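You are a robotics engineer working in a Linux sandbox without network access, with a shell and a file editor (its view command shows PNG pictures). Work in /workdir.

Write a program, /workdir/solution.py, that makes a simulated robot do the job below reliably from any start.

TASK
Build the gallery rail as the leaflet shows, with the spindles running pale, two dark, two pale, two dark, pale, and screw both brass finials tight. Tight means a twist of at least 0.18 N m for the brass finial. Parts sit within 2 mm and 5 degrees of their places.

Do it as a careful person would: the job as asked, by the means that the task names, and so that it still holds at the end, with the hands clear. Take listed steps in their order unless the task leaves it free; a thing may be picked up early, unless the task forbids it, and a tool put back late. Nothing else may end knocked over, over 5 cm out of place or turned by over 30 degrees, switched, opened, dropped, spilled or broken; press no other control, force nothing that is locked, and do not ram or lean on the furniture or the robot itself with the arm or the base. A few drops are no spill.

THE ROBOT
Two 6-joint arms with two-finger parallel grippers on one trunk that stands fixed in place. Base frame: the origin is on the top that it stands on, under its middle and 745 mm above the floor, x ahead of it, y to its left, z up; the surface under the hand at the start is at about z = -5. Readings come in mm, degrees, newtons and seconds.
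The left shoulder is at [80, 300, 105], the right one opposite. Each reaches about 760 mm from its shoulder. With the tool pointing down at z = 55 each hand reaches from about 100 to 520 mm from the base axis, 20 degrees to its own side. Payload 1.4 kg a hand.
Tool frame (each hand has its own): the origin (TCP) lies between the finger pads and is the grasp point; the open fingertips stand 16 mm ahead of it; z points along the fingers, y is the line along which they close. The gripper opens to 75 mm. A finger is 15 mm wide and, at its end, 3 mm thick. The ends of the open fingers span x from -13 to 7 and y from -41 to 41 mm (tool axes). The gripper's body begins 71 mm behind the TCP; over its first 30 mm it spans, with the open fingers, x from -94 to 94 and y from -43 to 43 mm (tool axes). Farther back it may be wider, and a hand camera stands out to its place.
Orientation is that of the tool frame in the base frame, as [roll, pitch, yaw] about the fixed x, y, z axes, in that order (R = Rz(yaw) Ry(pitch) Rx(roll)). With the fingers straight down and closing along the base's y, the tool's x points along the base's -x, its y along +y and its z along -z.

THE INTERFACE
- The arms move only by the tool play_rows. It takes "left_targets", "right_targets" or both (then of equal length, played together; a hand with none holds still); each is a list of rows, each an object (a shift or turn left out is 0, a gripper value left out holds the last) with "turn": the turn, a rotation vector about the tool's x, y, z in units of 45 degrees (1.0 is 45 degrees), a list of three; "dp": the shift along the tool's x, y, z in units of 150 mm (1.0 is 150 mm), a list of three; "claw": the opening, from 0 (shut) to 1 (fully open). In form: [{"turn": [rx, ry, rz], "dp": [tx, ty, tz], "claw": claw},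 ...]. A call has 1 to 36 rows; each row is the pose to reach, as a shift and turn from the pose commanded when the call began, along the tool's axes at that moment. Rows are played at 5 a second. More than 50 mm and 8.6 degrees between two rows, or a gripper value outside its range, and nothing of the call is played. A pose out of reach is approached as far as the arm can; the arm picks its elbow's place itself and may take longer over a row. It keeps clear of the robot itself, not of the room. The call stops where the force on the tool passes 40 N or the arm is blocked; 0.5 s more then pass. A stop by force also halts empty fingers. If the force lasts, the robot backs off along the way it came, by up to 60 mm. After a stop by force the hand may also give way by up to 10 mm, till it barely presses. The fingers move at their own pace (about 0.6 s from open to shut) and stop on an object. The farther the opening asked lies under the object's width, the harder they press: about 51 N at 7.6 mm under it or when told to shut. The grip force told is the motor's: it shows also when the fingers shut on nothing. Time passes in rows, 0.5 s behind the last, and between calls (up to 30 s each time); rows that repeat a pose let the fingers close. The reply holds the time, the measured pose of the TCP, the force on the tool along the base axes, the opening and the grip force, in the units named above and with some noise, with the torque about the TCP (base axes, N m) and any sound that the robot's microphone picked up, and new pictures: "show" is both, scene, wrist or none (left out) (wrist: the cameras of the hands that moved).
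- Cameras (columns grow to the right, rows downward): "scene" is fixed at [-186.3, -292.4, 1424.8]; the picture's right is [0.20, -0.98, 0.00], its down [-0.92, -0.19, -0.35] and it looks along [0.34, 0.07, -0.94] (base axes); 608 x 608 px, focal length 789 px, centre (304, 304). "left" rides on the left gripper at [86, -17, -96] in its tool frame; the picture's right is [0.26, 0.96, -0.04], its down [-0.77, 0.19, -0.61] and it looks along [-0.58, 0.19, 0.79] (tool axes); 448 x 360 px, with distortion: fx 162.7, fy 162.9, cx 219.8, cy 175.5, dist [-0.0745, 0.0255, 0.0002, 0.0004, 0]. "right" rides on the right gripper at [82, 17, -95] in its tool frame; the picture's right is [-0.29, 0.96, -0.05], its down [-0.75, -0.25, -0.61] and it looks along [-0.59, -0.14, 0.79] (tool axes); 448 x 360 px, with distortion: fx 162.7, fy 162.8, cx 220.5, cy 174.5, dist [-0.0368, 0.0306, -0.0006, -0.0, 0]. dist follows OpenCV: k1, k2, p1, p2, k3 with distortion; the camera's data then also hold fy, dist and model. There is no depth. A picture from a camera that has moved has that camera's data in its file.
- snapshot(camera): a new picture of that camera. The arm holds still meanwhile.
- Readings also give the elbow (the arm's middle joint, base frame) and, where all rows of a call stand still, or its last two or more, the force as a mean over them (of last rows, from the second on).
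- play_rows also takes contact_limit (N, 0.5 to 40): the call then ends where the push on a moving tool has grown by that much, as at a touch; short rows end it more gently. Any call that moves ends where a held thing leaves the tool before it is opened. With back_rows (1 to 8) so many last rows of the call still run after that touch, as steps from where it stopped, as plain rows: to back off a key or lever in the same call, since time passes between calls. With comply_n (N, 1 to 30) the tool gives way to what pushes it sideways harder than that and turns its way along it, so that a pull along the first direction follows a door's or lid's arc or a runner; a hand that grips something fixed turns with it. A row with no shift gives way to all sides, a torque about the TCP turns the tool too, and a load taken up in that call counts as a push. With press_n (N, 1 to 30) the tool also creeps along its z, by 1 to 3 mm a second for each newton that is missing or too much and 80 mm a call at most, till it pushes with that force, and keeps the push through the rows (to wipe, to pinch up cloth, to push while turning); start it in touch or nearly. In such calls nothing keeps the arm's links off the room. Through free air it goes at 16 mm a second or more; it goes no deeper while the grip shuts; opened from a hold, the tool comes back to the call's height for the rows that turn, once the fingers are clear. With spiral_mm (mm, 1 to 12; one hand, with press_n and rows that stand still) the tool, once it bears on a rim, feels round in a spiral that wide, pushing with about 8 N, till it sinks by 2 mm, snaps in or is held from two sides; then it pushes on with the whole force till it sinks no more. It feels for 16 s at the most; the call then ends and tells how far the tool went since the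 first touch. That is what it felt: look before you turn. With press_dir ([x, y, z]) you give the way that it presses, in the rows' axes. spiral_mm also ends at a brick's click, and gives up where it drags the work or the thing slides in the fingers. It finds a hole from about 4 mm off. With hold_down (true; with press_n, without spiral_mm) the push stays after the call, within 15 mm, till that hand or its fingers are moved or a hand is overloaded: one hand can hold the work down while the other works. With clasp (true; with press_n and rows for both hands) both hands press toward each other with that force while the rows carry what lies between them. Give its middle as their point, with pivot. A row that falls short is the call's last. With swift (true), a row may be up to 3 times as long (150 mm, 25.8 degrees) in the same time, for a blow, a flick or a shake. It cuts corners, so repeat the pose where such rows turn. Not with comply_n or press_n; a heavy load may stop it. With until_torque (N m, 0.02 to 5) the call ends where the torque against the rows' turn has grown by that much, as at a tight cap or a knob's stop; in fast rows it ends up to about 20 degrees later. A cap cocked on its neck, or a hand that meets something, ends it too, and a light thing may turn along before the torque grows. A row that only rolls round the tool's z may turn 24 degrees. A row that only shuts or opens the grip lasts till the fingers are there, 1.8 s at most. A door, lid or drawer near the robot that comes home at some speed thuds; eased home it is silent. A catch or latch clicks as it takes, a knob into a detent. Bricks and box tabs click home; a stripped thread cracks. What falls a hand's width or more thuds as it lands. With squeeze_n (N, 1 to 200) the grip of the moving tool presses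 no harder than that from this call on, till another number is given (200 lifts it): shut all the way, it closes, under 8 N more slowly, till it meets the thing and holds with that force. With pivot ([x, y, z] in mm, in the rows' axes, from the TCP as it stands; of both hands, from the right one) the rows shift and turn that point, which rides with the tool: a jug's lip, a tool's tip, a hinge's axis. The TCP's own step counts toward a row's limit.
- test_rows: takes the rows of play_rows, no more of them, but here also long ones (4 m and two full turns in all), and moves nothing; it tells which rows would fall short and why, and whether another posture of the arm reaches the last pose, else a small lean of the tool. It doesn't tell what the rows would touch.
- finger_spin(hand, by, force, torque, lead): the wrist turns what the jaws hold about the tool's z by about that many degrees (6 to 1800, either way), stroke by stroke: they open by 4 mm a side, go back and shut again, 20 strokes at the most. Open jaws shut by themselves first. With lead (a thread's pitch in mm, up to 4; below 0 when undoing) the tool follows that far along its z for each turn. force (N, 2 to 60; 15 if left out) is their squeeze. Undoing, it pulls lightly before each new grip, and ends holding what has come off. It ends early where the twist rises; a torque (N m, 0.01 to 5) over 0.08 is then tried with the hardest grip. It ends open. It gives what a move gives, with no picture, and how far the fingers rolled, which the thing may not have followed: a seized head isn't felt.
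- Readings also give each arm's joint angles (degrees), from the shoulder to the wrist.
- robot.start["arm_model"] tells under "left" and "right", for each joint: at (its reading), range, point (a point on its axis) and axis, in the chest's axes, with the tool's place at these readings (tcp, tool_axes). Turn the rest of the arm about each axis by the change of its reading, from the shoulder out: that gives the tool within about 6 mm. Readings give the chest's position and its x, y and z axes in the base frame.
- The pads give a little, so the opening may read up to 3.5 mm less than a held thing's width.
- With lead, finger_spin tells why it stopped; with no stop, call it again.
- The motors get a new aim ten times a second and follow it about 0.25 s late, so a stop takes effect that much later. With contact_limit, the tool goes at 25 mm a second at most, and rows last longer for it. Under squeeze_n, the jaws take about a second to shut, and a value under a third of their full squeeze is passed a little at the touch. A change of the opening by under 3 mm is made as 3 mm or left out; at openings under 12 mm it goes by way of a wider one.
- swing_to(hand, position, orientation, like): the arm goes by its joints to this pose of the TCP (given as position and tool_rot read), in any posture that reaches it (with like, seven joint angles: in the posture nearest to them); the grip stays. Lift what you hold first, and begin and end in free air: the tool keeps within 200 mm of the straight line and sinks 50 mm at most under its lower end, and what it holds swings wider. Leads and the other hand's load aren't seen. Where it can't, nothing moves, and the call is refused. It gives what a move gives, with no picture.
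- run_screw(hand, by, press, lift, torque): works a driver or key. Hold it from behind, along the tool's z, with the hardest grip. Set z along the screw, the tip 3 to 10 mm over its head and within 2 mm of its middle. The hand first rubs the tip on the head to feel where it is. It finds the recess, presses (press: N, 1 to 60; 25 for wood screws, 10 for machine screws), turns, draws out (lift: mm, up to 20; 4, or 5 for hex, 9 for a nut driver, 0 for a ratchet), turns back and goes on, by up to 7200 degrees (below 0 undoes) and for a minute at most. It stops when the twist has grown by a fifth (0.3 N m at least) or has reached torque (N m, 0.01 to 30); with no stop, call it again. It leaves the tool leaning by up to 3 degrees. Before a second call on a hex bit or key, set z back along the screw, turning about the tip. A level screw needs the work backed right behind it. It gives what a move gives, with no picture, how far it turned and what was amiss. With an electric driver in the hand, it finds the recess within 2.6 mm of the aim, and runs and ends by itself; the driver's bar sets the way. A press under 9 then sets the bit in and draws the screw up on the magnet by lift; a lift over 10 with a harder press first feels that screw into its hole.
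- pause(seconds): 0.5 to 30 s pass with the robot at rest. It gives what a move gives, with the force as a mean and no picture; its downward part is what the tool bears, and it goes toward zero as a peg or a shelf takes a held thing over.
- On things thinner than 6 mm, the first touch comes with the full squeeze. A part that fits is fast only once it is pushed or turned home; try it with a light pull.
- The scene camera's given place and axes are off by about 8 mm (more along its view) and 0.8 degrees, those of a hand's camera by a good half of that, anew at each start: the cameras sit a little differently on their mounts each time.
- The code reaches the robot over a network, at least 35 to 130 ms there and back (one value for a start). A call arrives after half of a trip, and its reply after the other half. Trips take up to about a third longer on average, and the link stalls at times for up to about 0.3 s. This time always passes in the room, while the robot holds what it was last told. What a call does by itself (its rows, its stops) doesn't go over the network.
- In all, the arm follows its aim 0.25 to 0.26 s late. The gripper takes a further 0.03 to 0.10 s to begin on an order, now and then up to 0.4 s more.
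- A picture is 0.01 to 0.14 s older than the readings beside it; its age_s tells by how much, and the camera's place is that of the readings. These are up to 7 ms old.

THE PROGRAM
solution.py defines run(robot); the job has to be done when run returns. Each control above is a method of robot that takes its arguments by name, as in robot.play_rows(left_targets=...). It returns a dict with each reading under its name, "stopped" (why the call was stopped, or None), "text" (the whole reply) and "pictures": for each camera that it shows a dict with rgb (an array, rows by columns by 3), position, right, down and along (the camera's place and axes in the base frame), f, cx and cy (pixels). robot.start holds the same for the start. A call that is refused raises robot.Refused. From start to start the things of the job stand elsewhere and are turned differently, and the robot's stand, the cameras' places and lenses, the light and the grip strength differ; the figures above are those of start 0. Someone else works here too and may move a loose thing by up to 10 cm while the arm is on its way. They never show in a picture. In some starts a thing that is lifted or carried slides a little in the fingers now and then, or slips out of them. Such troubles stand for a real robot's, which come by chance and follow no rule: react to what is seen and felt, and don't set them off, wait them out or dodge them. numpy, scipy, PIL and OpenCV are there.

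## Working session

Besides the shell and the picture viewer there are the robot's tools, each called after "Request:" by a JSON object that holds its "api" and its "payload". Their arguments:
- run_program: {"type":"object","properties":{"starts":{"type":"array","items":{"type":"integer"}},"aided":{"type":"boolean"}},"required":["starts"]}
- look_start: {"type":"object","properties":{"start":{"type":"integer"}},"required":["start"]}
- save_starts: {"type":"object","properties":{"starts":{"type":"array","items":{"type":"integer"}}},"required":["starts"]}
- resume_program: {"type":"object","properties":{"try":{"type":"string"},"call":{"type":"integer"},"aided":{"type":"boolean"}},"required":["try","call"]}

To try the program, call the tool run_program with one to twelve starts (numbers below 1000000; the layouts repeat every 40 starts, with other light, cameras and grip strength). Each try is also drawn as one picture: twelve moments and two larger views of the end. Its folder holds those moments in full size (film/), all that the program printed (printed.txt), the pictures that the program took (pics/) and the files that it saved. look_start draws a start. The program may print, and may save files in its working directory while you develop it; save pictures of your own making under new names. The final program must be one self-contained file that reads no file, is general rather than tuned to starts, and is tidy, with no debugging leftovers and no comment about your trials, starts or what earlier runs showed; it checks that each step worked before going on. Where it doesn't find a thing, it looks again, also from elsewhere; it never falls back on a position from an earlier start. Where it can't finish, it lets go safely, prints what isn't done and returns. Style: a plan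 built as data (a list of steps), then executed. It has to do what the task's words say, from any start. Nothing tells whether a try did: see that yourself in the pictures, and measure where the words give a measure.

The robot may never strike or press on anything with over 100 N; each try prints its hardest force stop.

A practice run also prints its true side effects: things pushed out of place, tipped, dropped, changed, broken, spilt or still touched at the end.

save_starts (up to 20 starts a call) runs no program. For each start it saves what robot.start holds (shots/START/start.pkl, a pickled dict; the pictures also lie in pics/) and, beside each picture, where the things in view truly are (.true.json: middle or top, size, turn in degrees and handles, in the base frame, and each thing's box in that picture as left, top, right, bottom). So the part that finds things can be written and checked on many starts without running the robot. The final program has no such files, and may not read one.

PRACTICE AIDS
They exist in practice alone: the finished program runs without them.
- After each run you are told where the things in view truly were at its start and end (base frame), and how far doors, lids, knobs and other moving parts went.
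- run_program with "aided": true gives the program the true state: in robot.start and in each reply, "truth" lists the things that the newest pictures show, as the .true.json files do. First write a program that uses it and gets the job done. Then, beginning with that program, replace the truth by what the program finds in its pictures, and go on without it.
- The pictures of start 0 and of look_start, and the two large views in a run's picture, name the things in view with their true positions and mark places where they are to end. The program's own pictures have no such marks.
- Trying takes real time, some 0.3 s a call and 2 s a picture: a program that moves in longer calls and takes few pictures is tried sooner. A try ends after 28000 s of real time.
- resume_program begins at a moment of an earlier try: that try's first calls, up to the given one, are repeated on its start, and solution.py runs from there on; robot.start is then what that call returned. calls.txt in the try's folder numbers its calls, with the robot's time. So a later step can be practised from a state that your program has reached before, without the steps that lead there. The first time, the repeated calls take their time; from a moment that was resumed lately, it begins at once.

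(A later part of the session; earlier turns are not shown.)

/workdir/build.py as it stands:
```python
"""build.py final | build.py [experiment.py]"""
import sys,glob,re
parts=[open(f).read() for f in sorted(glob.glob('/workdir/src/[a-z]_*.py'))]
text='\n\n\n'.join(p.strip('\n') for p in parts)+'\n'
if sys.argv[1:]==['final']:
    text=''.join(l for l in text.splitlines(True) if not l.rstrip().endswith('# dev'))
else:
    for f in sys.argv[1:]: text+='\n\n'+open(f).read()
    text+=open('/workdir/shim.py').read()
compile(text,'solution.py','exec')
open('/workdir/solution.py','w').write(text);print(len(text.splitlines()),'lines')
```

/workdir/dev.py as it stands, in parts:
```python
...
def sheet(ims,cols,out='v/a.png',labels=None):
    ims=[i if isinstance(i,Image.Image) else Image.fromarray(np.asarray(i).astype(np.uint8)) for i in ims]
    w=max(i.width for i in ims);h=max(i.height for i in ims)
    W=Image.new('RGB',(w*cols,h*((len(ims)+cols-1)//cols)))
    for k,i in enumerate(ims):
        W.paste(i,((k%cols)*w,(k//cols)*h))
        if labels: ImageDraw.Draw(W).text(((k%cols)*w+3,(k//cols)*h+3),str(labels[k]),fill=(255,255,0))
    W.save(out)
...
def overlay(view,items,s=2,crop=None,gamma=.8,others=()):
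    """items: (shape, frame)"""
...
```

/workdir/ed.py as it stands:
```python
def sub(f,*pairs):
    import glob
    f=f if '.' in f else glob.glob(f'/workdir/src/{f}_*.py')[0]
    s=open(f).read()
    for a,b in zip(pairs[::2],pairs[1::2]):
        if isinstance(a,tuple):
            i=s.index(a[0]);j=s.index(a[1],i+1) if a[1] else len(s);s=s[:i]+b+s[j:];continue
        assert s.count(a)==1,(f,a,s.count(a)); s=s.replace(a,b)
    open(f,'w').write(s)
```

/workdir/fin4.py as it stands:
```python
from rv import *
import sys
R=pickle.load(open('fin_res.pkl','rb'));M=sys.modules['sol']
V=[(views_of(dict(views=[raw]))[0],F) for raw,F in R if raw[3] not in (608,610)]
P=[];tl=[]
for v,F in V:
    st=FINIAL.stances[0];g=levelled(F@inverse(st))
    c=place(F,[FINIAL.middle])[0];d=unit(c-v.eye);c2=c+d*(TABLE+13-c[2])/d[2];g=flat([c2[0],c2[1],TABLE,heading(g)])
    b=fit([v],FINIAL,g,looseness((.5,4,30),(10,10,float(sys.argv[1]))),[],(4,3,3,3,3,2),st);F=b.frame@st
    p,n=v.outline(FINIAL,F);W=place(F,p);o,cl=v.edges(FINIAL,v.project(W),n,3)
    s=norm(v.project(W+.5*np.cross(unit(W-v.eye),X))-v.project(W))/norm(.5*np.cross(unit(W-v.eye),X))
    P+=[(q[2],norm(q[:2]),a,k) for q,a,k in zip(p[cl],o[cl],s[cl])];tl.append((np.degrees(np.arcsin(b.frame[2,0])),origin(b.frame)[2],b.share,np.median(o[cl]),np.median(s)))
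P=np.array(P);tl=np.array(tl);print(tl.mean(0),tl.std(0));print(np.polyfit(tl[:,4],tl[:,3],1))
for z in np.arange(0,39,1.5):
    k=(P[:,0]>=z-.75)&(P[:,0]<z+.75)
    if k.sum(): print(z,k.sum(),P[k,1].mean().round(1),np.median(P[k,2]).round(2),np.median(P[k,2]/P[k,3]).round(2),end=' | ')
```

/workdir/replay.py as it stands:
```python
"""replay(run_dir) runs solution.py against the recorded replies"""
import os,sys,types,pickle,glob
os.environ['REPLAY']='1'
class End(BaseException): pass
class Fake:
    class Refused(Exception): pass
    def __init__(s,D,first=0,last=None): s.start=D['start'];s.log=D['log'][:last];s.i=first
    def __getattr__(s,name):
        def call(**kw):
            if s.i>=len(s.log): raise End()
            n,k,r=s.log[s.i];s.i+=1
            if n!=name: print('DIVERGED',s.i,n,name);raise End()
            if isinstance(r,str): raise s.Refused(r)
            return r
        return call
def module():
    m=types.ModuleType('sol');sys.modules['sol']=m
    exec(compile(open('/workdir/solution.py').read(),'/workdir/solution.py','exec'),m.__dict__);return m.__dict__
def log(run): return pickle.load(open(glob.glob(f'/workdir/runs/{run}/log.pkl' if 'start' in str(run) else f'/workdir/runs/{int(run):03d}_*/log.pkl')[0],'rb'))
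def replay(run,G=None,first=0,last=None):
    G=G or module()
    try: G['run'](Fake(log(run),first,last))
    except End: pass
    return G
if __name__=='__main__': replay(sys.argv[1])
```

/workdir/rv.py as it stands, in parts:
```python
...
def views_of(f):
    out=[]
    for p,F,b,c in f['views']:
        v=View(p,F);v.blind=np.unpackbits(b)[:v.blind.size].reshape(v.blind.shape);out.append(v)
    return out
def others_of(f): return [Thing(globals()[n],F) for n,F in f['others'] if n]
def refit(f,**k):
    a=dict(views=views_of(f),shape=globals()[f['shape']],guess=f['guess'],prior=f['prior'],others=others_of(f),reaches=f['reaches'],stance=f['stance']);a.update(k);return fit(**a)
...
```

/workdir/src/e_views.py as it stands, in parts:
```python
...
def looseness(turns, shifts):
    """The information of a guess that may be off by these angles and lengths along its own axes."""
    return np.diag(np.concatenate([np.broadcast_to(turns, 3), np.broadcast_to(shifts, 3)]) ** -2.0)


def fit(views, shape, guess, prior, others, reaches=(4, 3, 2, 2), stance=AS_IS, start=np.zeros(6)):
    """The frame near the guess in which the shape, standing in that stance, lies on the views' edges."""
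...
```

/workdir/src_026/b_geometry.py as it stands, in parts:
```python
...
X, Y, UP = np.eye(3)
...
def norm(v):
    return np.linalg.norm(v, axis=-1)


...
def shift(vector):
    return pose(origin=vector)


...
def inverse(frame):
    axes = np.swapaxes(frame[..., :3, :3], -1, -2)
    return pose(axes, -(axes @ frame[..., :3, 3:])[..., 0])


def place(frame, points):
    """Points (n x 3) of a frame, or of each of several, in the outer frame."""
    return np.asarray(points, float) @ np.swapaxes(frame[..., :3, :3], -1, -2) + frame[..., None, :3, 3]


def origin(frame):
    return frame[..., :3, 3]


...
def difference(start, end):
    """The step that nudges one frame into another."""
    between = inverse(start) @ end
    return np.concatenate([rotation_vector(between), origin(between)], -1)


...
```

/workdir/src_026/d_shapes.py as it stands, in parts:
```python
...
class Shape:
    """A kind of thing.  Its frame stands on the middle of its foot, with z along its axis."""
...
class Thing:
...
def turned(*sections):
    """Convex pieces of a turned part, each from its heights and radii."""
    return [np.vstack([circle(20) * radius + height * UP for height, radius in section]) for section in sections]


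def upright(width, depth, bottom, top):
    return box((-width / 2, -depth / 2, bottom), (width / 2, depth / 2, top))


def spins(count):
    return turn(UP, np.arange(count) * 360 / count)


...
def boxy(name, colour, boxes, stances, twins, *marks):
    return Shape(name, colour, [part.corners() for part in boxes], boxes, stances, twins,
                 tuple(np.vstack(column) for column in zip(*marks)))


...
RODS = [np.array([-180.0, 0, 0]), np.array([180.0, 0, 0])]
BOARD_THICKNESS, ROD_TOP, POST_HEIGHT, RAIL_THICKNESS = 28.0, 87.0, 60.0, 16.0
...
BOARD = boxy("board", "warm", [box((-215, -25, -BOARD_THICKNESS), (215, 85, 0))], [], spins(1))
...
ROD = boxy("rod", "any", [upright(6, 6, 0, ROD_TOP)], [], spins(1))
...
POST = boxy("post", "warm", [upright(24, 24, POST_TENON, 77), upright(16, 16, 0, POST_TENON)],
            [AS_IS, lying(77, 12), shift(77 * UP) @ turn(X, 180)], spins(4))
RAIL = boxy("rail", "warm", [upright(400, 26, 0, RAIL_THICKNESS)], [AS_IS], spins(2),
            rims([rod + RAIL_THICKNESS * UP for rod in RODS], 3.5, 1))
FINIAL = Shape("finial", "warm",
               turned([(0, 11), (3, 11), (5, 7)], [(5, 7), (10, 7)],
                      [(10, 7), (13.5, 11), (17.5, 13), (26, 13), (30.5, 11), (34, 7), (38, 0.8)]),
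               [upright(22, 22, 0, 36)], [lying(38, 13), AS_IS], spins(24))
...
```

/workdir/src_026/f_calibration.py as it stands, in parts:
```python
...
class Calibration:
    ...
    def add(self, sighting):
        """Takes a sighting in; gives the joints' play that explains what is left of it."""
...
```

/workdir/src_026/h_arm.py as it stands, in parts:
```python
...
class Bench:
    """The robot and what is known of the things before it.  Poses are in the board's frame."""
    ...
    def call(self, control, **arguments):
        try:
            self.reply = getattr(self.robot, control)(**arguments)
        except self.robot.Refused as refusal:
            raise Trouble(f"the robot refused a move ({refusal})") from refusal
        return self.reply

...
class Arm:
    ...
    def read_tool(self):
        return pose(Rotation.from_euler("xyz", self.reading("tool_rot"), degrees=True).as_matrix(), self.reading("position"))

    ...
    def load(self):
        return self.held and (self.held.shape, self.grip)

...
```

```bash
cd /workdir && python - <<'E'
from ed import sub
sub('d',('''               turned([(0, 11), (3, 11)''','''               [upright(22, 22, 0, 36)]'''),'''               turned([(0.6, 10.5), (3.2, 10.5), (5.6, 7)], [(5.6, 6.8), (10, 6.8)],
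                      [(10, 6.8), (13.5, 10.6), (17.5, 12.2), (25.5, 12.2), (30, 10.4), (33.6, 6.6), (37.4, 0.6)]),
''')
E
python fin4.py 4; cat > fin5.py <<'E'
from rv import *
S=pickle.load(open('fin.pkl','rb'));ims=[];lab=[]
done=set()
for f in S:
    c=f['call']
    if f['run']=='026_start0' and c>580 and c not in (608,610,807,810,812) and c not in done and (c<660 or c>785):
        done.add(c)
        vs=views_of(f);a=refit(f,prior=looseness((.8,3,2),(4,1.5,4)),reaches=(5,4,3,2,2));b=refit(f,views=vs[:1],prior=looseness((.8,3,2),(4,1.5,4)),reaches=(5,4,3,2,2))
        g=lambda r:np.round(origin(inverse(f['guess'])@r.frame@f['stance']),1)
        print(c,round(f['share'],2),'->',a.matched,round(a.share,2),g(a),difference(f['guess'],a.frame)[:3].round(1),'own',b.matched,round(b.share,2),g(b),'foot',origin(a.frame@f['stance']).round(1))
        if len(done)%3==1:
          for v in vs: F=a.frame@f['stance'];ims.append(overlay(v,[(FINIAL,F)]+[(ROD,shift(r)) for r in RODS]+[(RAIL,shift(60*UP))],3,(place(F,[FINIAL.middle])[0],40),others=others_of(f)));lab.append(c)
sheet(ims[:24],6,labels=lab)
E
python fin5.py;  ./tr 026_start0 574 850 'PECK|route|PRESS|TROUBLE' 100
```

```text
[ -0.7  -30.17   0.91   0.01   1.07] [4.24 2.09 0.08 0.08 0.13]
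[-0.02  0.03]
0.0 324 10.4 -0.22 -0.21 | 1.5 36 10.5 -0.15 -0.13 | 3.0 95 10.4 -0.25 -0.21 | 4.5 46 8.6 0.03 0.03 | 6.0 25 6.9 0.05 0.05 | 7.5 35 6.8 0.27 0.25 | 9.0 25 6.8 0.02 0.02 | 10.5 30 7.5 0.15 0.13 | 12.0 42 9.0 0.05 0.05 | 13.5 67 10.5 0.13 0.12 | 15.0 38 11.3 0.38 0.39 | 16.5 30 11.7 0.4 0.36 | 18.0 72 12.2 0.25 0.25 | 19.5 36 12.2 0.13 0.12 | 21.0 35 12.2 0.32 0.24 | 22.5 38 12.2 0.12 0.12 | 24.0 37 12.2 0.11 0.11 | 25.5 56 12.1 -0.0 -0.0 | 27.0 46 11.6 0.09 0.09 | 28.5 38 11.0 0.08 0.07 | 30.0 94 10.3 -0.1 -0.1 | 31.5 52 8.9 0.03 0.03 | 33.0 77 7.0 -0.11 -0.1 | 34.5 45 5.2 -0.09 -0.07 | 36.0 52 3.0 0.06 0.05 | 37.5 34 1.0 -0.31 -0.27 | 583 0.45 -> 29 0.58 [22.  -1.2 10.3] [ 0.2  4.5 -2.1] own 14 0.54 [18.7 -2.3 13.7] foot [-174.2    0.5  103.6]
586 0.61 -> 25 0.49 [21.4 -0.4 11.3] [ 0.   1.2 -1.3] own 16 0.48 [18.5 -1.9 14.2] foot [-177.6   -1.1   89.1]
589 0.65 -> 27 0.6 [21.6  0.1 11.4] [-0.   0.5 -1.3] own 15 0.5 [19.1 -1.2 14.4] foot [-179.3   -0.5   88.2]
592 0.55 -> 31 0.69 [21.3  1.4 12.5] [-0.  -0.6 -0.2] own 15 0.54 [17.7 -0.7 15.8] foot [-179.4   -0.7   87.3]
595 0.55 -> 30 0.6 [21.6 -0.1 11.4] [ 0.   1.1 -1.1] own 16 0.53 [17.9 -1.7 15.2] foot [-180.3    0.6   91.6]
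598 0.68 -> 23 0.74 [21.3 -0.3 12.1] [ 0. -0. -2.] own 9 0.64 [21.9 -1.5  9.7] foot [-181.8    0.5   82.7]
601 0.53 -> 24 0.77 [21.7 -0.1 11.8] [-0.  -0.4 -1.1] own 10 0.71 [21.3 -1.4 10.7] foot [-181.8    0.4   82.5]
605 0.56 -> 62 0.6 [2.9 1.5 1. ] [-0.3 -0.1 -0.3] own 21 0.4 [-0.5 -0.5  2.3] foot [-183.2   -0.7   84. ]
618 0.74 -> 43 0.96 [-15.6   0.3  26.7] [-0.   1.8  0.5] own 22 0.96 [-15.4   0.4  25.8] foot [181.1   2.1 103.6]
621 0.66 -> 37 0.9 [-15.6   0.3  26.8] [-0.   1.7  0.9] own 24 1.0 [-16.2   0.3  26.6] foot [180.3   2.2  89.1]
624 0.59 -> 37 0.86 [-15.8   0.6  26.6] [-0.1  1.2  0.3] own 24 1.0 [-16.8   0.3  27.2] foot [180.4   2.   86.8]
627 0.74 -> 38 0.9 [-15.8   0.3  26.5] [0.  1.  0.7] own 24 1.0 [-16.2   0.2  26.6] foot [178.5   2.5  85.4]
630 0.43 -> 38 0.93 [-16.    0.   26.5] [0.1 0.7 0.7] own 23 1.0 [-15.9   0.5  26.6] foot [178.7   6.7  82.9]
634 0.58 -> 38 0.9 [-16.    0.4  27.1] [-0.   1.1 -0.4] own 24 1.0 [-16.4   0.2  26.9] foot [175.7   2.5  84.8]
637 0.76 -> 35 0.85 [-15.4   0.7  27. ] [-0.1  2.4  0.1] own 24 1.0 [-16.5   0.3  26.9] foot [179.1   2.1  87.5]
640 0.62 -> 36 0.86 [-15.6   0.4  26.3] [-0.1  0.9  0.6] own 24 1.0 [-16.5   0.3  26.7] foot [180.6   2.   87.5]
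643 0.7 -> 38 0.95 [-14.7   0.1  26.9] [0.  5.2 0.1] own 25 1.0 [-16.2  -0.2  26.5] foot [179.3   3.7  86.7]
646 0.68 -> 37 0.86 [-16.5  -0.4  26.2] [0.2 1.2 0.7] own 25 1.0 [-16.8  -0.2  26.6] foot [180.1   0.4  81.2]
649 0.73 -> 37 0.88 [-16.3  -0.4  25.9] [0.1 1.2 1.2] own 24 1.0 [-17.   -0.2  26.7] foot [180.1   0.5  81.3]
652 0.72 -> 40 0.91 [-16.5  -0.5  26.1] [0.2 1.  0.7] own 22 0.96 [-16.7  -0.1  26.6] foot [180.    0.2  81.2]
655 0.75 -> 38 0.93 [-16.7  -0.3  26.3] [0.1 1.  0.5] own 23 0.96 [-17.2  -0.   27. ] foot [180.2   0.1  81. ]
658 0.69 -> 40 0.91 [-17.   -0.6  26.2] [0.2 0.3 1.2] own 24 1.0 [-17.   -0.1  26.5] foot [179.9  -0.3  80.9]
788 0.72 -> 41 0.91 [-16.4  -0.6  25.1] [0.1 1.9 0.4] own 27 1.0 [-17.   -0.6  25.6] foot [179.5  -0.8  87.4]
791 0.7 -> 36 0.86 [-15.7  -0.3  26. ] [-0.1  4.4 -0.3] own 27 1.0 [-17.3  -0.9  26.3] foot [180.7   0.5  87.6]
794 0.77 -> 39 0.89 [-15.9  -0.5  25.5] [-0.2  3.4  0.2] own 24 0.96 [-16.5  -0.7  25.8] foot [183.4   1.8  87.7]
797 0.78 -> 39 0.91 [-16.6  -0.3  25.9] [-0.2  2.5 -0.5] own 24 1.0 [-16.8  -0.6  25.8] foot [183.5   4.6  83.3]
821 0.44 -> 65 0.89 [22.9 -3.3 12.7] [-0.  18.6 -0.5] own 29 0.81 [20.1 -1.6 18.8] foot [172.   -6.   95.5]
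824 0.43 -> 34 0.69 [24.  -3.2 12.5] [ 0.1  7.1 -2.3] own 8 1.0 [23.   0.  15.3] foot [182.2  -0.7  82.9]
827 0.31 -> 33 0.66 [21.1 -5.4 16.4] [ 0.1  4.2 -4.6] own 9 1.0 [22.1 -1.3 16. ] foot [186.   -2.1  86.1]
830 0.51 -> 39 0.71 [24.8 -3.2 15.1] [-0.1  1.7 -1.7] own 15 1.0 [22.2 -1.4 15.8] foot [182.6  -1.2  83.4]
833 0.61 -> 38 0.67 [24.8 -5.3 15.6] [-0.1 -0.1 -0.2] own 6 0.6 [21.1 -3.9 16.5] foot [183.   -1.7  83.5]
836 0.68 -> 42 0.86 [24.  -3.6 14.7] [-0.2 -0.  -0.2] own 7 0.64 [21.1 -3.6 15.8] foot [182.2  -1.2  82.9]
839 0.53 -> 39 0.85 [22.6 -3.8 15.1] [-0.2  1.   0.2] own 8 0.73 [20.9 -3.6 16.8] foot [183.2  -1.7  83.5]
844 0.68 -> 87 0.9 [ 2.8 -0.5  0.2] [ 0.1 -1.2  1.1] own 21 0.88 [2.8 0.5 1.3] foot [182.6  -1.2  83.2]
598 PECK 0 -4.62 [0.5, -0.2, 0.2]
601 PRESS 12 0.16 [1.1, 0.5, -0.7]
605 route finial 5.19 right 5 direct
630 PECK 0 -0.8 [-1.5, -0.4, 4.2]
646 PECK 1 1.11 [-0.5, -0.4, -0.2]
661 PECK 2 0.21 [1.7, -0.2, -0.6]
676 PECK 3 0.06 [1.4, 0.6, 0.1]
691 PECK 4 0.07 [1.5, 0.6, 0.1]
706 PECK 5 -0.81 [2.0, 0.9, -1.9]
721 PECK 6 0.48 [0.2, 1.1, -0.6]
736 PECK 7 -0.46 [-2.5, -2.1, 3.8]
752 PECK 8 -0.54 [-0.7, 0.9, 3.9]
765 PECK 9 0.14 [-1.1, 0.5, 2.4]
781 PECK 10 -0.28 [-2.4, -1.5, 6.0]
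797 PECK 11 -0.2 [-2.2, -1.0, 4.0]
798 STATE TROUBLE the finial does not find its way in
807 route finial 2.48 left 0 direct
836 PECK 0 -2.98 [-1.1, 1.6, 0.8]
839 PRESS 12 2.46 [-0.9, 4.5, 1.3]
```

View /workdir/v/a.png

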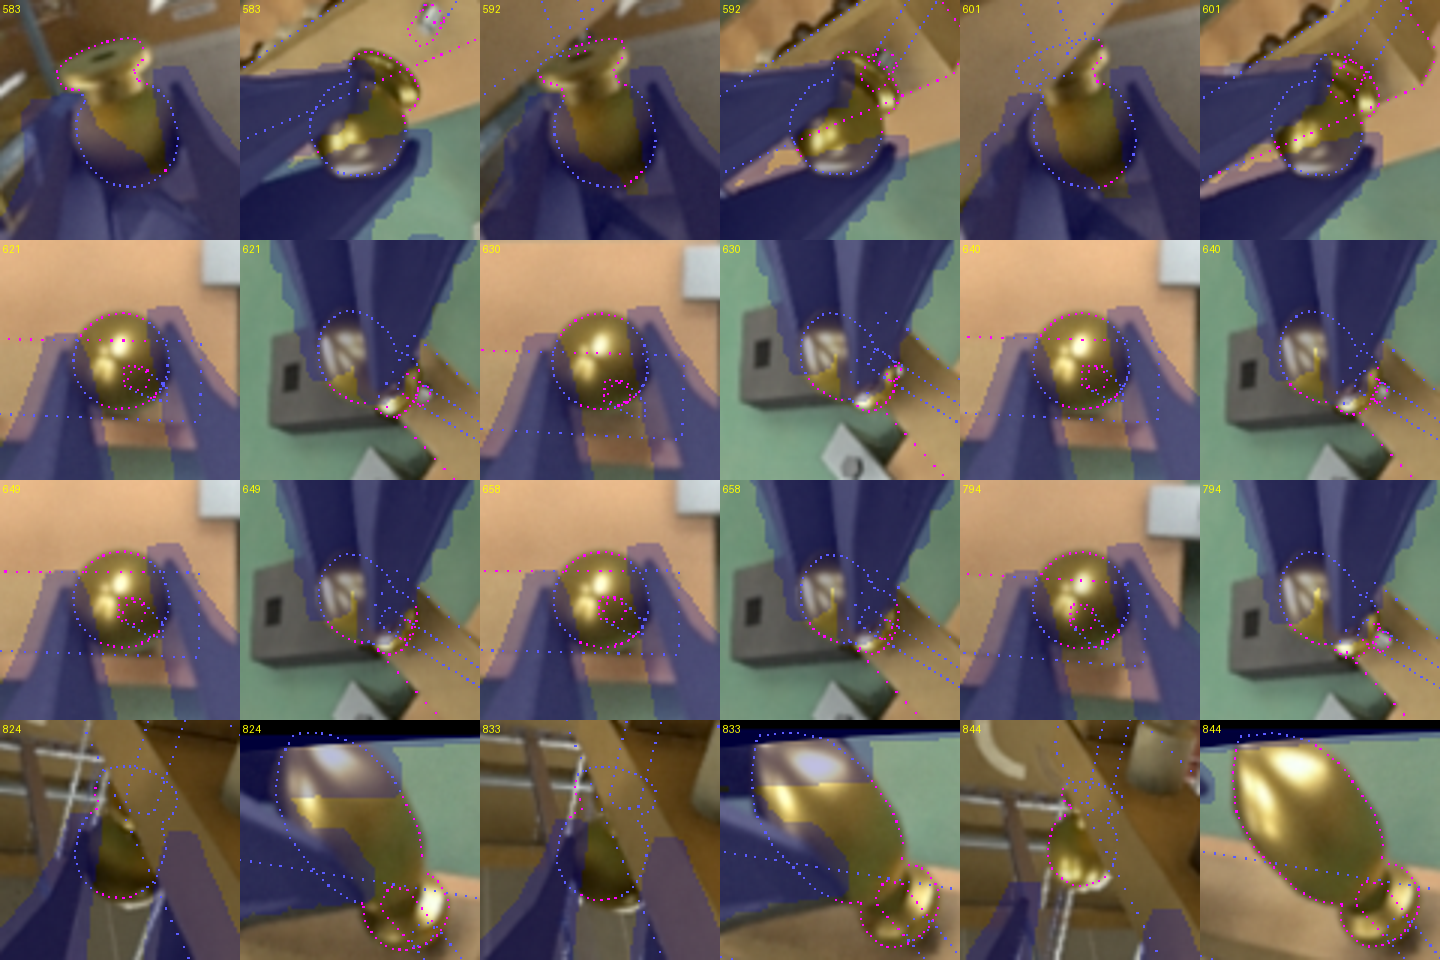

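```bash
cd /workdir && grep -l "short:" runs/*/trace.txt; grep -h "short:" runs/*/trace.txt | cut -c1-170 | head -20; grep -h "PECK" runs/026*/trace.txt | awk '{print $5}' | tr '\n' ' '; cat > sh1.py <<'E'
import replay,glob,numpy as np,collections,re
keys=collections.Counter()
for d in sorted(glob.glob('runs/0[12]*')):
    try: L=replay.log(d.split('/')[1])['log']
    except Exception: continue
    for i,(n,k,r) in enumerate(L):
        if isinstance(r,str): continue
        for l in r['text'].splitlines():
            if not re.match(r'(left|right)_|clock|chest|truth',l): keys[re.sub(r'-?[\d.]+','#',re.sub('left|right','S',l))[:230]]+=1
        w=[(a,b) for a,b in r.items() if 'out of reach' in a]
        if w and i+1<len(L) and not isinstance(L[i+1][2],str) and L[i+1][0]=='play_rows':
            h=w[0][0].split()[0];t=L[i+1][1].get(h+'_targets')
            if t: print(d,i,w[0][1][:110],'| next dp',np.linalg.norm(t[-1]['dp']).round(3)*150,'moved',np.linalg.norm(np.array(L[i+1][2][h+'_position'])-r[h+'_position']).round(1))
for k,v in keys.most_common(40): print(v,k)
E
python sh1.py 2>&1 | cut -c1-260 | tail -60
```

```text
runs/026_start9/trace.txt
[421 619s] left short: row 7 (row 7: the arm would meet the other arm; short by 14.0 mm and 4.0 degrees) [ 43.53 -20.25 100.43  83.72  90.5   -0.35]
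[423 621s] left short: row 2 (row 2: the arm would meet the other arm; short by 12.0 mm and 4.0 degrees) [ 44.48 -20.28 100.34  83.66  91.43   1.14]
[425 624s] left short: row 2 (row 2: the arm would meet the other arm; short by 6.0 mm and 2.0 degrees) [ 45.65 -20.17 100.35  83.44  92.52   3.11]
[427 626s] left short: row 2 (row 2: the arm would meet the other arm; short by 8.0 mm and 3.0 degrees) [ 46.44 -20.08 100.41  83.62  93.26   5.71]
-13.12 -16.66 -17.25 -15.42 -13.91 -13.11 -14.16 -13.04 -13.65 -13.06 -3.98 -3.47 -3.65 -4.01 -3.63 -3.87 -3.72 -3.44 -3.4 -3.45 -4.0 -3.88 -11.2 -4.62 -0.8 1.11 0.21 0.06 0.07 -0.81 0.48 -0.46 -0.54 0.14 -0.28 -0.2 -2.98 -6.28 -16.42 -15.14 -13.63 -17.35 -12.41 -10.33 -11.24 -13.43 -14.79 -14.82 -14.22 -11.2 -14.24 -14.96 runs/026_start9 420 row 7 (row 7: the arm would meet the other arm; short by 14.0 mm and 4.0 degrees) | next dp 16.5 moved 12.2
runs/026_start9 422 row 2 (row 2: the arm would meet the other arm; short by 12.0 mm and 4.0 degrees) | next dp 20.25 moved 16.6
runs/026_start9 424 row 2 (row 2: the arm would meet the other arm; short by 6.0 mm and 2.0 degrees) | next dp 17.25 moved 12.1
runs/026_start9 426 row 2 (row 2: the arm would meet the other arm; short by 8.0 mm and 3.0 degrees) | next dp 17.1 moved 12.6
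1508 S joints allow a turn about the tool's z of: [#, #]
1191 taken
48 stopped in row # (S hand): the force on the tool changed by as much as was asked; the commanded pose now lies on the row's line, as far along as the tool got
13 stopped in row # (S hand): the torque grew by the amount asked; the commanded pose is now the measured one
4 fingers rolled: #
4 strokes: #
4 S hand out of reach, approached as far as the arm can: row # (row #: the arm would meet the other arm; short by # mm and # degrees)
1 the S tool went since the first touch: [#, #, #]
1 heard: thud
1 the S forearm leant on something, up to # N
```

```bash
cd /workdir && grep -hE "\? (spindle block|rail)" runs/0[12]*/trace.txt | sed -E 's/ +/ /g' | cut -c1-90 | awk '!s[$0]++' | head -24; python - <<'E'
import pickle,numpy as np,collections
DB=pickle.load(open('db.pkl','rb'));D=collections.defaultdict(list)
for s in DB:
    for t in DB[s]['things']:
        c=np.array(t['centre']);r=min(np.hypot(c[0]-60,c[1]-y) for y in (300,-300))
        D[t['name']].append((c[0],c[1],r,np.hypot(*(c[:2]-np.array(DB[s]['board'][:2]))),t['tilt']))
for k,v in D.items(): v=np.array(v);print(k,len(v),v.min(0).round(),v.max(0).round())
E
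cat > exp/y1.py <<'E'
def run(robot):
    b=Bench(robot);a=b.arms[0]
    for rows in ([dict(dp=[-.28*(k+1),0,-.1*(k+1)]) for k in range(12)],[dict(turn=[0,0,.5*(k+1)]) for k in range(12)]):
        r=b.call('play_rows',left_targets=rows);print([l for l in r['text'].splitlines() if 'reach' in l or 'stop' in l]);p=a.read_tool()
        r=b.call('play_rows',left_targets=[dict(dp=[.3,0,0],turn=[0,0,-.18]),dict(dp=[.6,0,0],turn=[0,0,-.36]),dict(dp=[.8,0,0],turn=[0,0,-.5]),dict(dp=[.8,0,0],turn=[0,0,-.666])]);print(difference(p,a.read_tool()))
E
python build.py exp/y1.py
```

```text
[46 92s] ? rail 1 0 1.94 [[76, 0.59], [160, 1.0]] 6.09 1.22
[50 102s] ? spindle block 1 0 1.67 [[120, 0.8], [96, 0.74]] 3.17 1.16
[46 93s] ? rail 1 0 1.98 [[126, 0.95], [115, 0.93]] 4.66 1.39
[50 101s] ? spindle block 1 0 1.54 [[81, 0.72], [57, 0.45]] 5.08 0.92
[46 104s] ? rail 1 0 2.0 [[148, 0.93], [146, 0.95]] 16.73 1.27
[50 110s] ? spindle block 1 0 1.76 [[101, 0.71], [85, 0.77]] 1.01 1.17
[45 89s] ? rail 1 0 2.0 [[99, 0.93], [145, 0.96]] 14.57 1.3
[49 96s] ? spindle block 1 0 1.79 [[85, 0.82], [56, 0.64]] 1.02 1.17
[571 607s] seated? rail 195 0.87 2.09 [-1.9 0.17 0.14 0.54 -0.36 1.54] T[ 0.2 -6.8 -0.7]0
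[46 93s] ? rail 1 0 2.0 [[70, 0.83], [93, 1.0]] 1.43 1.4
[51 103s] ? spindle block 1 0 1.55 [[81, 0.69], [98, 0.75]] 3.89 1.07
[45 107s] ? rail 1 0 2.0 [[151, 0.94], [126, 0.97]] 23.76 1.22
[50 119s] ? spindle block 1 0 1.34 [[20, 0.24], [30, 0.19]] 9.48 0.46
[55 133s] ? spindle block 1 0 1.06 [[57, 0.59], [71, 0.76]] 4.57 0.89
[241 463s] ? spindle block 1 0 0.9 [[61, 0.65], [34, 0.28]] 15.97 0.53
[245 474s] ? spindle block 1 0 1.01 [[53, 0.55], [73, 0.83]] 6.65 0.88
[260 501s] ? spindle block 1 0 0.91 [[62, 0.65], [26, 0.43]] 4.33 0.72
[264 507s] ? spindle block 1 0 0.96 [[43, 0.57], [48, 0.45]] 5.91 0.69
[268 515s] ? spindle block 1 0 1.07 [[11, 0.12], [54, 0.62]] 8.74 0.55
[272 524s] ? spindle block 1 0 0.76 [[27, 0.3], [61, 0.5]] 6.17 0.53
[291 554s] ? spindle block 1 0 0.96 [[53, 0.61], [75, 0.61]] 3.8 0.81
[329 616s] ? spindle block 1 0 1.0 [[9, 0.13], [22, 0.26]] 3.94 0.39
[333 626s] ? spindle block 1 0 1.07 [[10, 0.21], [78, 0.88]] 7.69 0.72
[337 640s] ? spindle block 1 0 0.79 [[12, 0.15], [14, 0.17]] 8.24 0.27
ash spindle 160 [116. -70. 142. 262.   0.] [549. 630. 492. 437.   0.]
walnut spindle 160 [110. -47. 159. 258.   0.] [550. 603. 503. 444.   0.]
gallery post 78 [ -23. -734.  123.   89.    0.] [639. 187. 678. 523.  90.]
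top rail 40 [ 171. -269.  197.  114.    0.] [546. 292. 516. 233.   0.]
brass finial 77 [ 109. -675.  101.   42.   90.] [715. 287. 704. 526.  90.]
spindle block 40 [179. -15. 212. 292.   0.] [483. 590. 438. 392.   0.]
post block 40 [ 249. -639.  308.  307.    0.] [725. -85. 685. 424. 180.]
gallery rail leaflet 36 [ 521. -413.  473.  276.    0.] [687. 361. 655. 344.   0.]
2189 lines
```

Request:
{"api": "run_program", "payload": {"starts": [9], "aided": true}}

```text
start 9: the program ran to its end; ended at 6 s after 4 calls; force stops 0; side effects: none; picture: runs/027_start9/film.png
truly, at the start (base frame, mm): ash spindle middle [418.0, 261.0, 45.0], turned -145.0 degrees; walnut spindle middle [331.0, 249.0, 45.0], turned -55.0 degrees; walnut spindle middle [288.0, 244.0, 45.0], turned -119.0 degrees; ash spindle middle [368.0, 305.0, 45.0], turned 48.0 degrees; ash spindle middle [281.0, 293.0, 45.0], turned 54.0 degrees; walnut spindle middle [412.0, 310.0, 45.0], turned -163.0 degrees; walnut spindle middle [325.0, 299.0, 45.0], turned -108.0 degrees; ash spindle middle [375.0, 255.0, 45.0], turned -154.0 degrees; gallery post middle [278.0, -424.0, 33.0], turned -60.0 degrees; gallery post middle [432.0, -207.0, 33.0], turned -142.0 degrees; top rail middle [214.0, -57.0, 3.0], turned 88.0 degrees; brass finial middle [295.0, -523.0, 8.0], turned -8.0 degrees; brass finial middle [282.0, -363.0, 8.0], turned -25.0 degrees; spindle block middle [350.0, 277.0, 7.0], turned -83.0 degrees; post block middle [488.0, -451.0, 7.0], turned -35.0 degrees; gallery rail leaflet middle [605.0, 42.0, 127.0], turned -86.0 degrees
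truly, at the end (base frame, mm): ash spindle middle [418.0, 261.0, 45.0], turned -145.0 degrees; walnut spindle middle [331.0, 249.0, 45.0], turned -55.0 degrees; walnut spindle middle [288.0, 244.0, 45.0], turned -119.0 degrees; ash spindle middle [368.0, 305.0, 45.0], turned 48.0 degrees; ash spindle middle [281.0, 293.0, 45.0], turned 54.0 degrees; walnut spindle middle [412.0, 310.0, 45.0], turned -163.0 degrees; walnut spindle middle [325.0, 299.0, 45.0], turned -108.0 degrees; ash spindle middle [375.0, 255.0, 45.0], turned -154.0 degrees; gallery post middle [278.0, -424.0, 33.0], turned -60.0 degrees; gallery post middle [432.0, -207.0, 33.0], turned -142.0 degrees; top rail middle [214.0, -57.0, 3.0], turned 88.0 degrees; brass finial middle [295.0, -523.0, 8.0], turned -8.0 degrees; brass finial middle [282.0, -363.0, 8.0], turned -25.0 degrees; spindle block middle [350.0, 277.0, 7.0], turned -83.0 degrees; post block middle [488.0, -451.0, 7.0], turned -35.0 degrees; gallery rail leaflet middle [605.0, 42.0, 127.0], turned -86.0 degrees
['left hand out of reach, approached as far as the arm can: row 2 (row 2: joint 4 at its end (1 is at the shoulder); short by 47.0 mm and 0.0 degrees)']
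[ -0.02   0.69 -29.59 118.98   0.8    2.36]
['left hand out of reach, approached as far as the arm can: row 8 (row 8: joint 6 at its end (1 is at the shoulder); short by 1.0 mm and 23.0 degrees)']
[  0.02   0.05 -28.   118.37   4.19   0.2 ]
```

```bash
cd /workdir && python - <<'E'
from ed import sub
sub('d','''ROD = boxy("rod", "any", [upright(6, 6, 0, ROD_TOP)], [], spins(1))''','''ROD = Shape("rod", "any", turned([(0, 3), (ROD_TOP, 3)]), [upright(6, 6, 0, ROD_TOP)], [], spins(1))''')
E
cat > rod1.py <<'E'
from rv import *
ims=[];lab=[]
for run in ('026_start0','026_start9','026_start21'):
  done=set()
  for f in replay.log(run)['fits']:
    if f['shape'] in ('FINIAL','POST') and f['call']>70:
      F=f['frame']@f['stance']
      for r in RODS:
        if norm((origin(F)-r)[:2])<10:
          for k,(v,raw) in enumerate(zip(views_of(f),f['views'])):
            if raw[3] in done or 660<raw[3]<785: continue
            done.add(raw[3])
            if len(done)%3: continue
            oth=[t for t in others_of(f) if t.shape not in (ROD,BOARD)]+[Thing(globals()[f['shape']],F)]
            a=fit([v],ROD,shift(r),looseness(.01,2),oth);s=''
            for p in oth[:-1]:
                if p.shape is POST and norm((origin(p.frame)-r)[:2])<5:
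                    b=fit([v],POST,shift(r),looseness(.01,2),[t for t in oth if t is not p],stance=shift(-r)@p.frame);s=f'post {b.matched} {b.share:.2f} {(origin(b.frame)-r).round(1)}'
            print(run[4:],raw[3],k,a.matched,round(a.share,2),(origin(a.frame)-r).round(1),s)
            ims.append(overlay(v,[(ROD,a.frame)],2.5,(r+70*UP,36),others=oth));lab.append(raw[3])
sheet(ims[:40],8,labels=lab)
E
python rod1.py
```

```text
start0 83 0 25 0.81 [-2.8  0.2  1.1] 
start0 90 0 2 0.25 [ 0.3  0.7 -0.6] 
start0 105 0 30 0.86 [0.5 0.4 0.6] 
start0 112 0 4 0.5 [-0.6  0.1 -0.2] 
start0 120 0 18 0.75 [-0.1 -1.5 -0. ] 
start0 585 0 4 1.0 [-0.3  0.1  0.1] 
start0 589 1 0 0.0 [0. 0. 0.] post 27 0.66 [ 2.1  0.9 -0.8]
start0 594 0 2 0.4 [-0.5 -1.  -0.3] 
start0 598 1 0 0.0 [0. 0. 0.] post 24 0.59 [ 2.4  1.1 -1.5]
start0 604 0 0 0.0 [0. 0. 0.] post 31 0.84 [ 1.1  0.4 -2. ]
start0 618 1 9 1.0 [-2.2 -0.6 -2.4] post 5 0.71 [ 0.  -0.4 -0. ]
start0 623 0 0 0.0 [0. 0. 0.] post 0 0.00 [0. 0. 0.]
start0 627 1 0 0.0 [0. 0. 0.] post 4 0.50 [-0.1 -0.4 -0.1]
start0 633 0 0 0.0 [0. 0. 0.] post 0 0.00 [0. 0. 0.]
start0 637 1 0 0.0 [0. 0. 0.] post 4 0.50 [-0.2 -0.4 -0.1]
start0 642 0 0 0.0 [0. 0. 0.] post 0 0.00 [0. 0. 0.]
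start0 646 1 0 0.0 [0. 0. 0.] post 2 0.29 [ 0.  -0.3 -0. ]
start0 651 0 0 0.0 [0. 0. 0.] post 0 0.00 [0. 0. 0.]
start0 655 1 0 0.0 [0. 0. 0.] post 3 0.38 [-0.1 -0.4 -0.1]
start0 660 0 0 0.0 [0. 0. 0.] post 0 0.00 [0. 0. 0.]
start0 788 1 0 0.0 [0. 0. 0.] post 3 0.38 [-0.2 -0.5 -0.2]
start0 793 0 0 0.0 [0. 0. 0.] post 0 0.00 [0. 0. 0.]
start0 797 1 0 0.0 [0. 0. 0.] post 2 0.29 [-0.  -0.4 -0. ]
start0 823 0 0 0.0 [0. 0. 0.] 
start0 827 1 0 0.0 [0. 0. 0.] post 33 0.73 [-1.9  1.  -2.7]
start0 832 0 0 0.0 [0. 0. 0.] 
start0 836 1 0 0.0 [0. 0. 0.] post 34 0.77 [-2.   1.  -2.8]
start0 843 0 0 0.0 [0. 0. 0.] post 27 0.68 [-0.  -0.8 -0.3]
start9 88 0 41 0.85 [-2.8  0.   0.6] 
start9 94 0 30 0.75 [-1.7 -0.2 -0.8] 
start9 101 0 4 0.27 [-0.3 -0.6 -0.2] 
start9 119 0 37 0.97 [0.4 0.2 0.7] 
start9 125 0 31 0.94 [0.6 1.5 0.9] 
start9 132 0 0 0.0 [0. 0. 0.] 
start9 138 0 20 0.71 [ 0.  -0.1  0. ] 
start9 389 0 5 0.56 [-0.2 -0.5 -0.8] 
start21 180 0 31 0.94 [-0.4  1.4  0.8] 
start21 187 0 6 1.0 [-1.7 -0.2  0.4] 
start21 204 0 36 0.69 [-1.  -0.4 -1.6] 
start21 210 0 37 0.71 [-0.8 -0.5 -1.2] 
start21 217 0 0 0.0 [0. 0. 0.] 
start21 223 0 6 0.33 [-0.3 -0.8 -0. ] 
```

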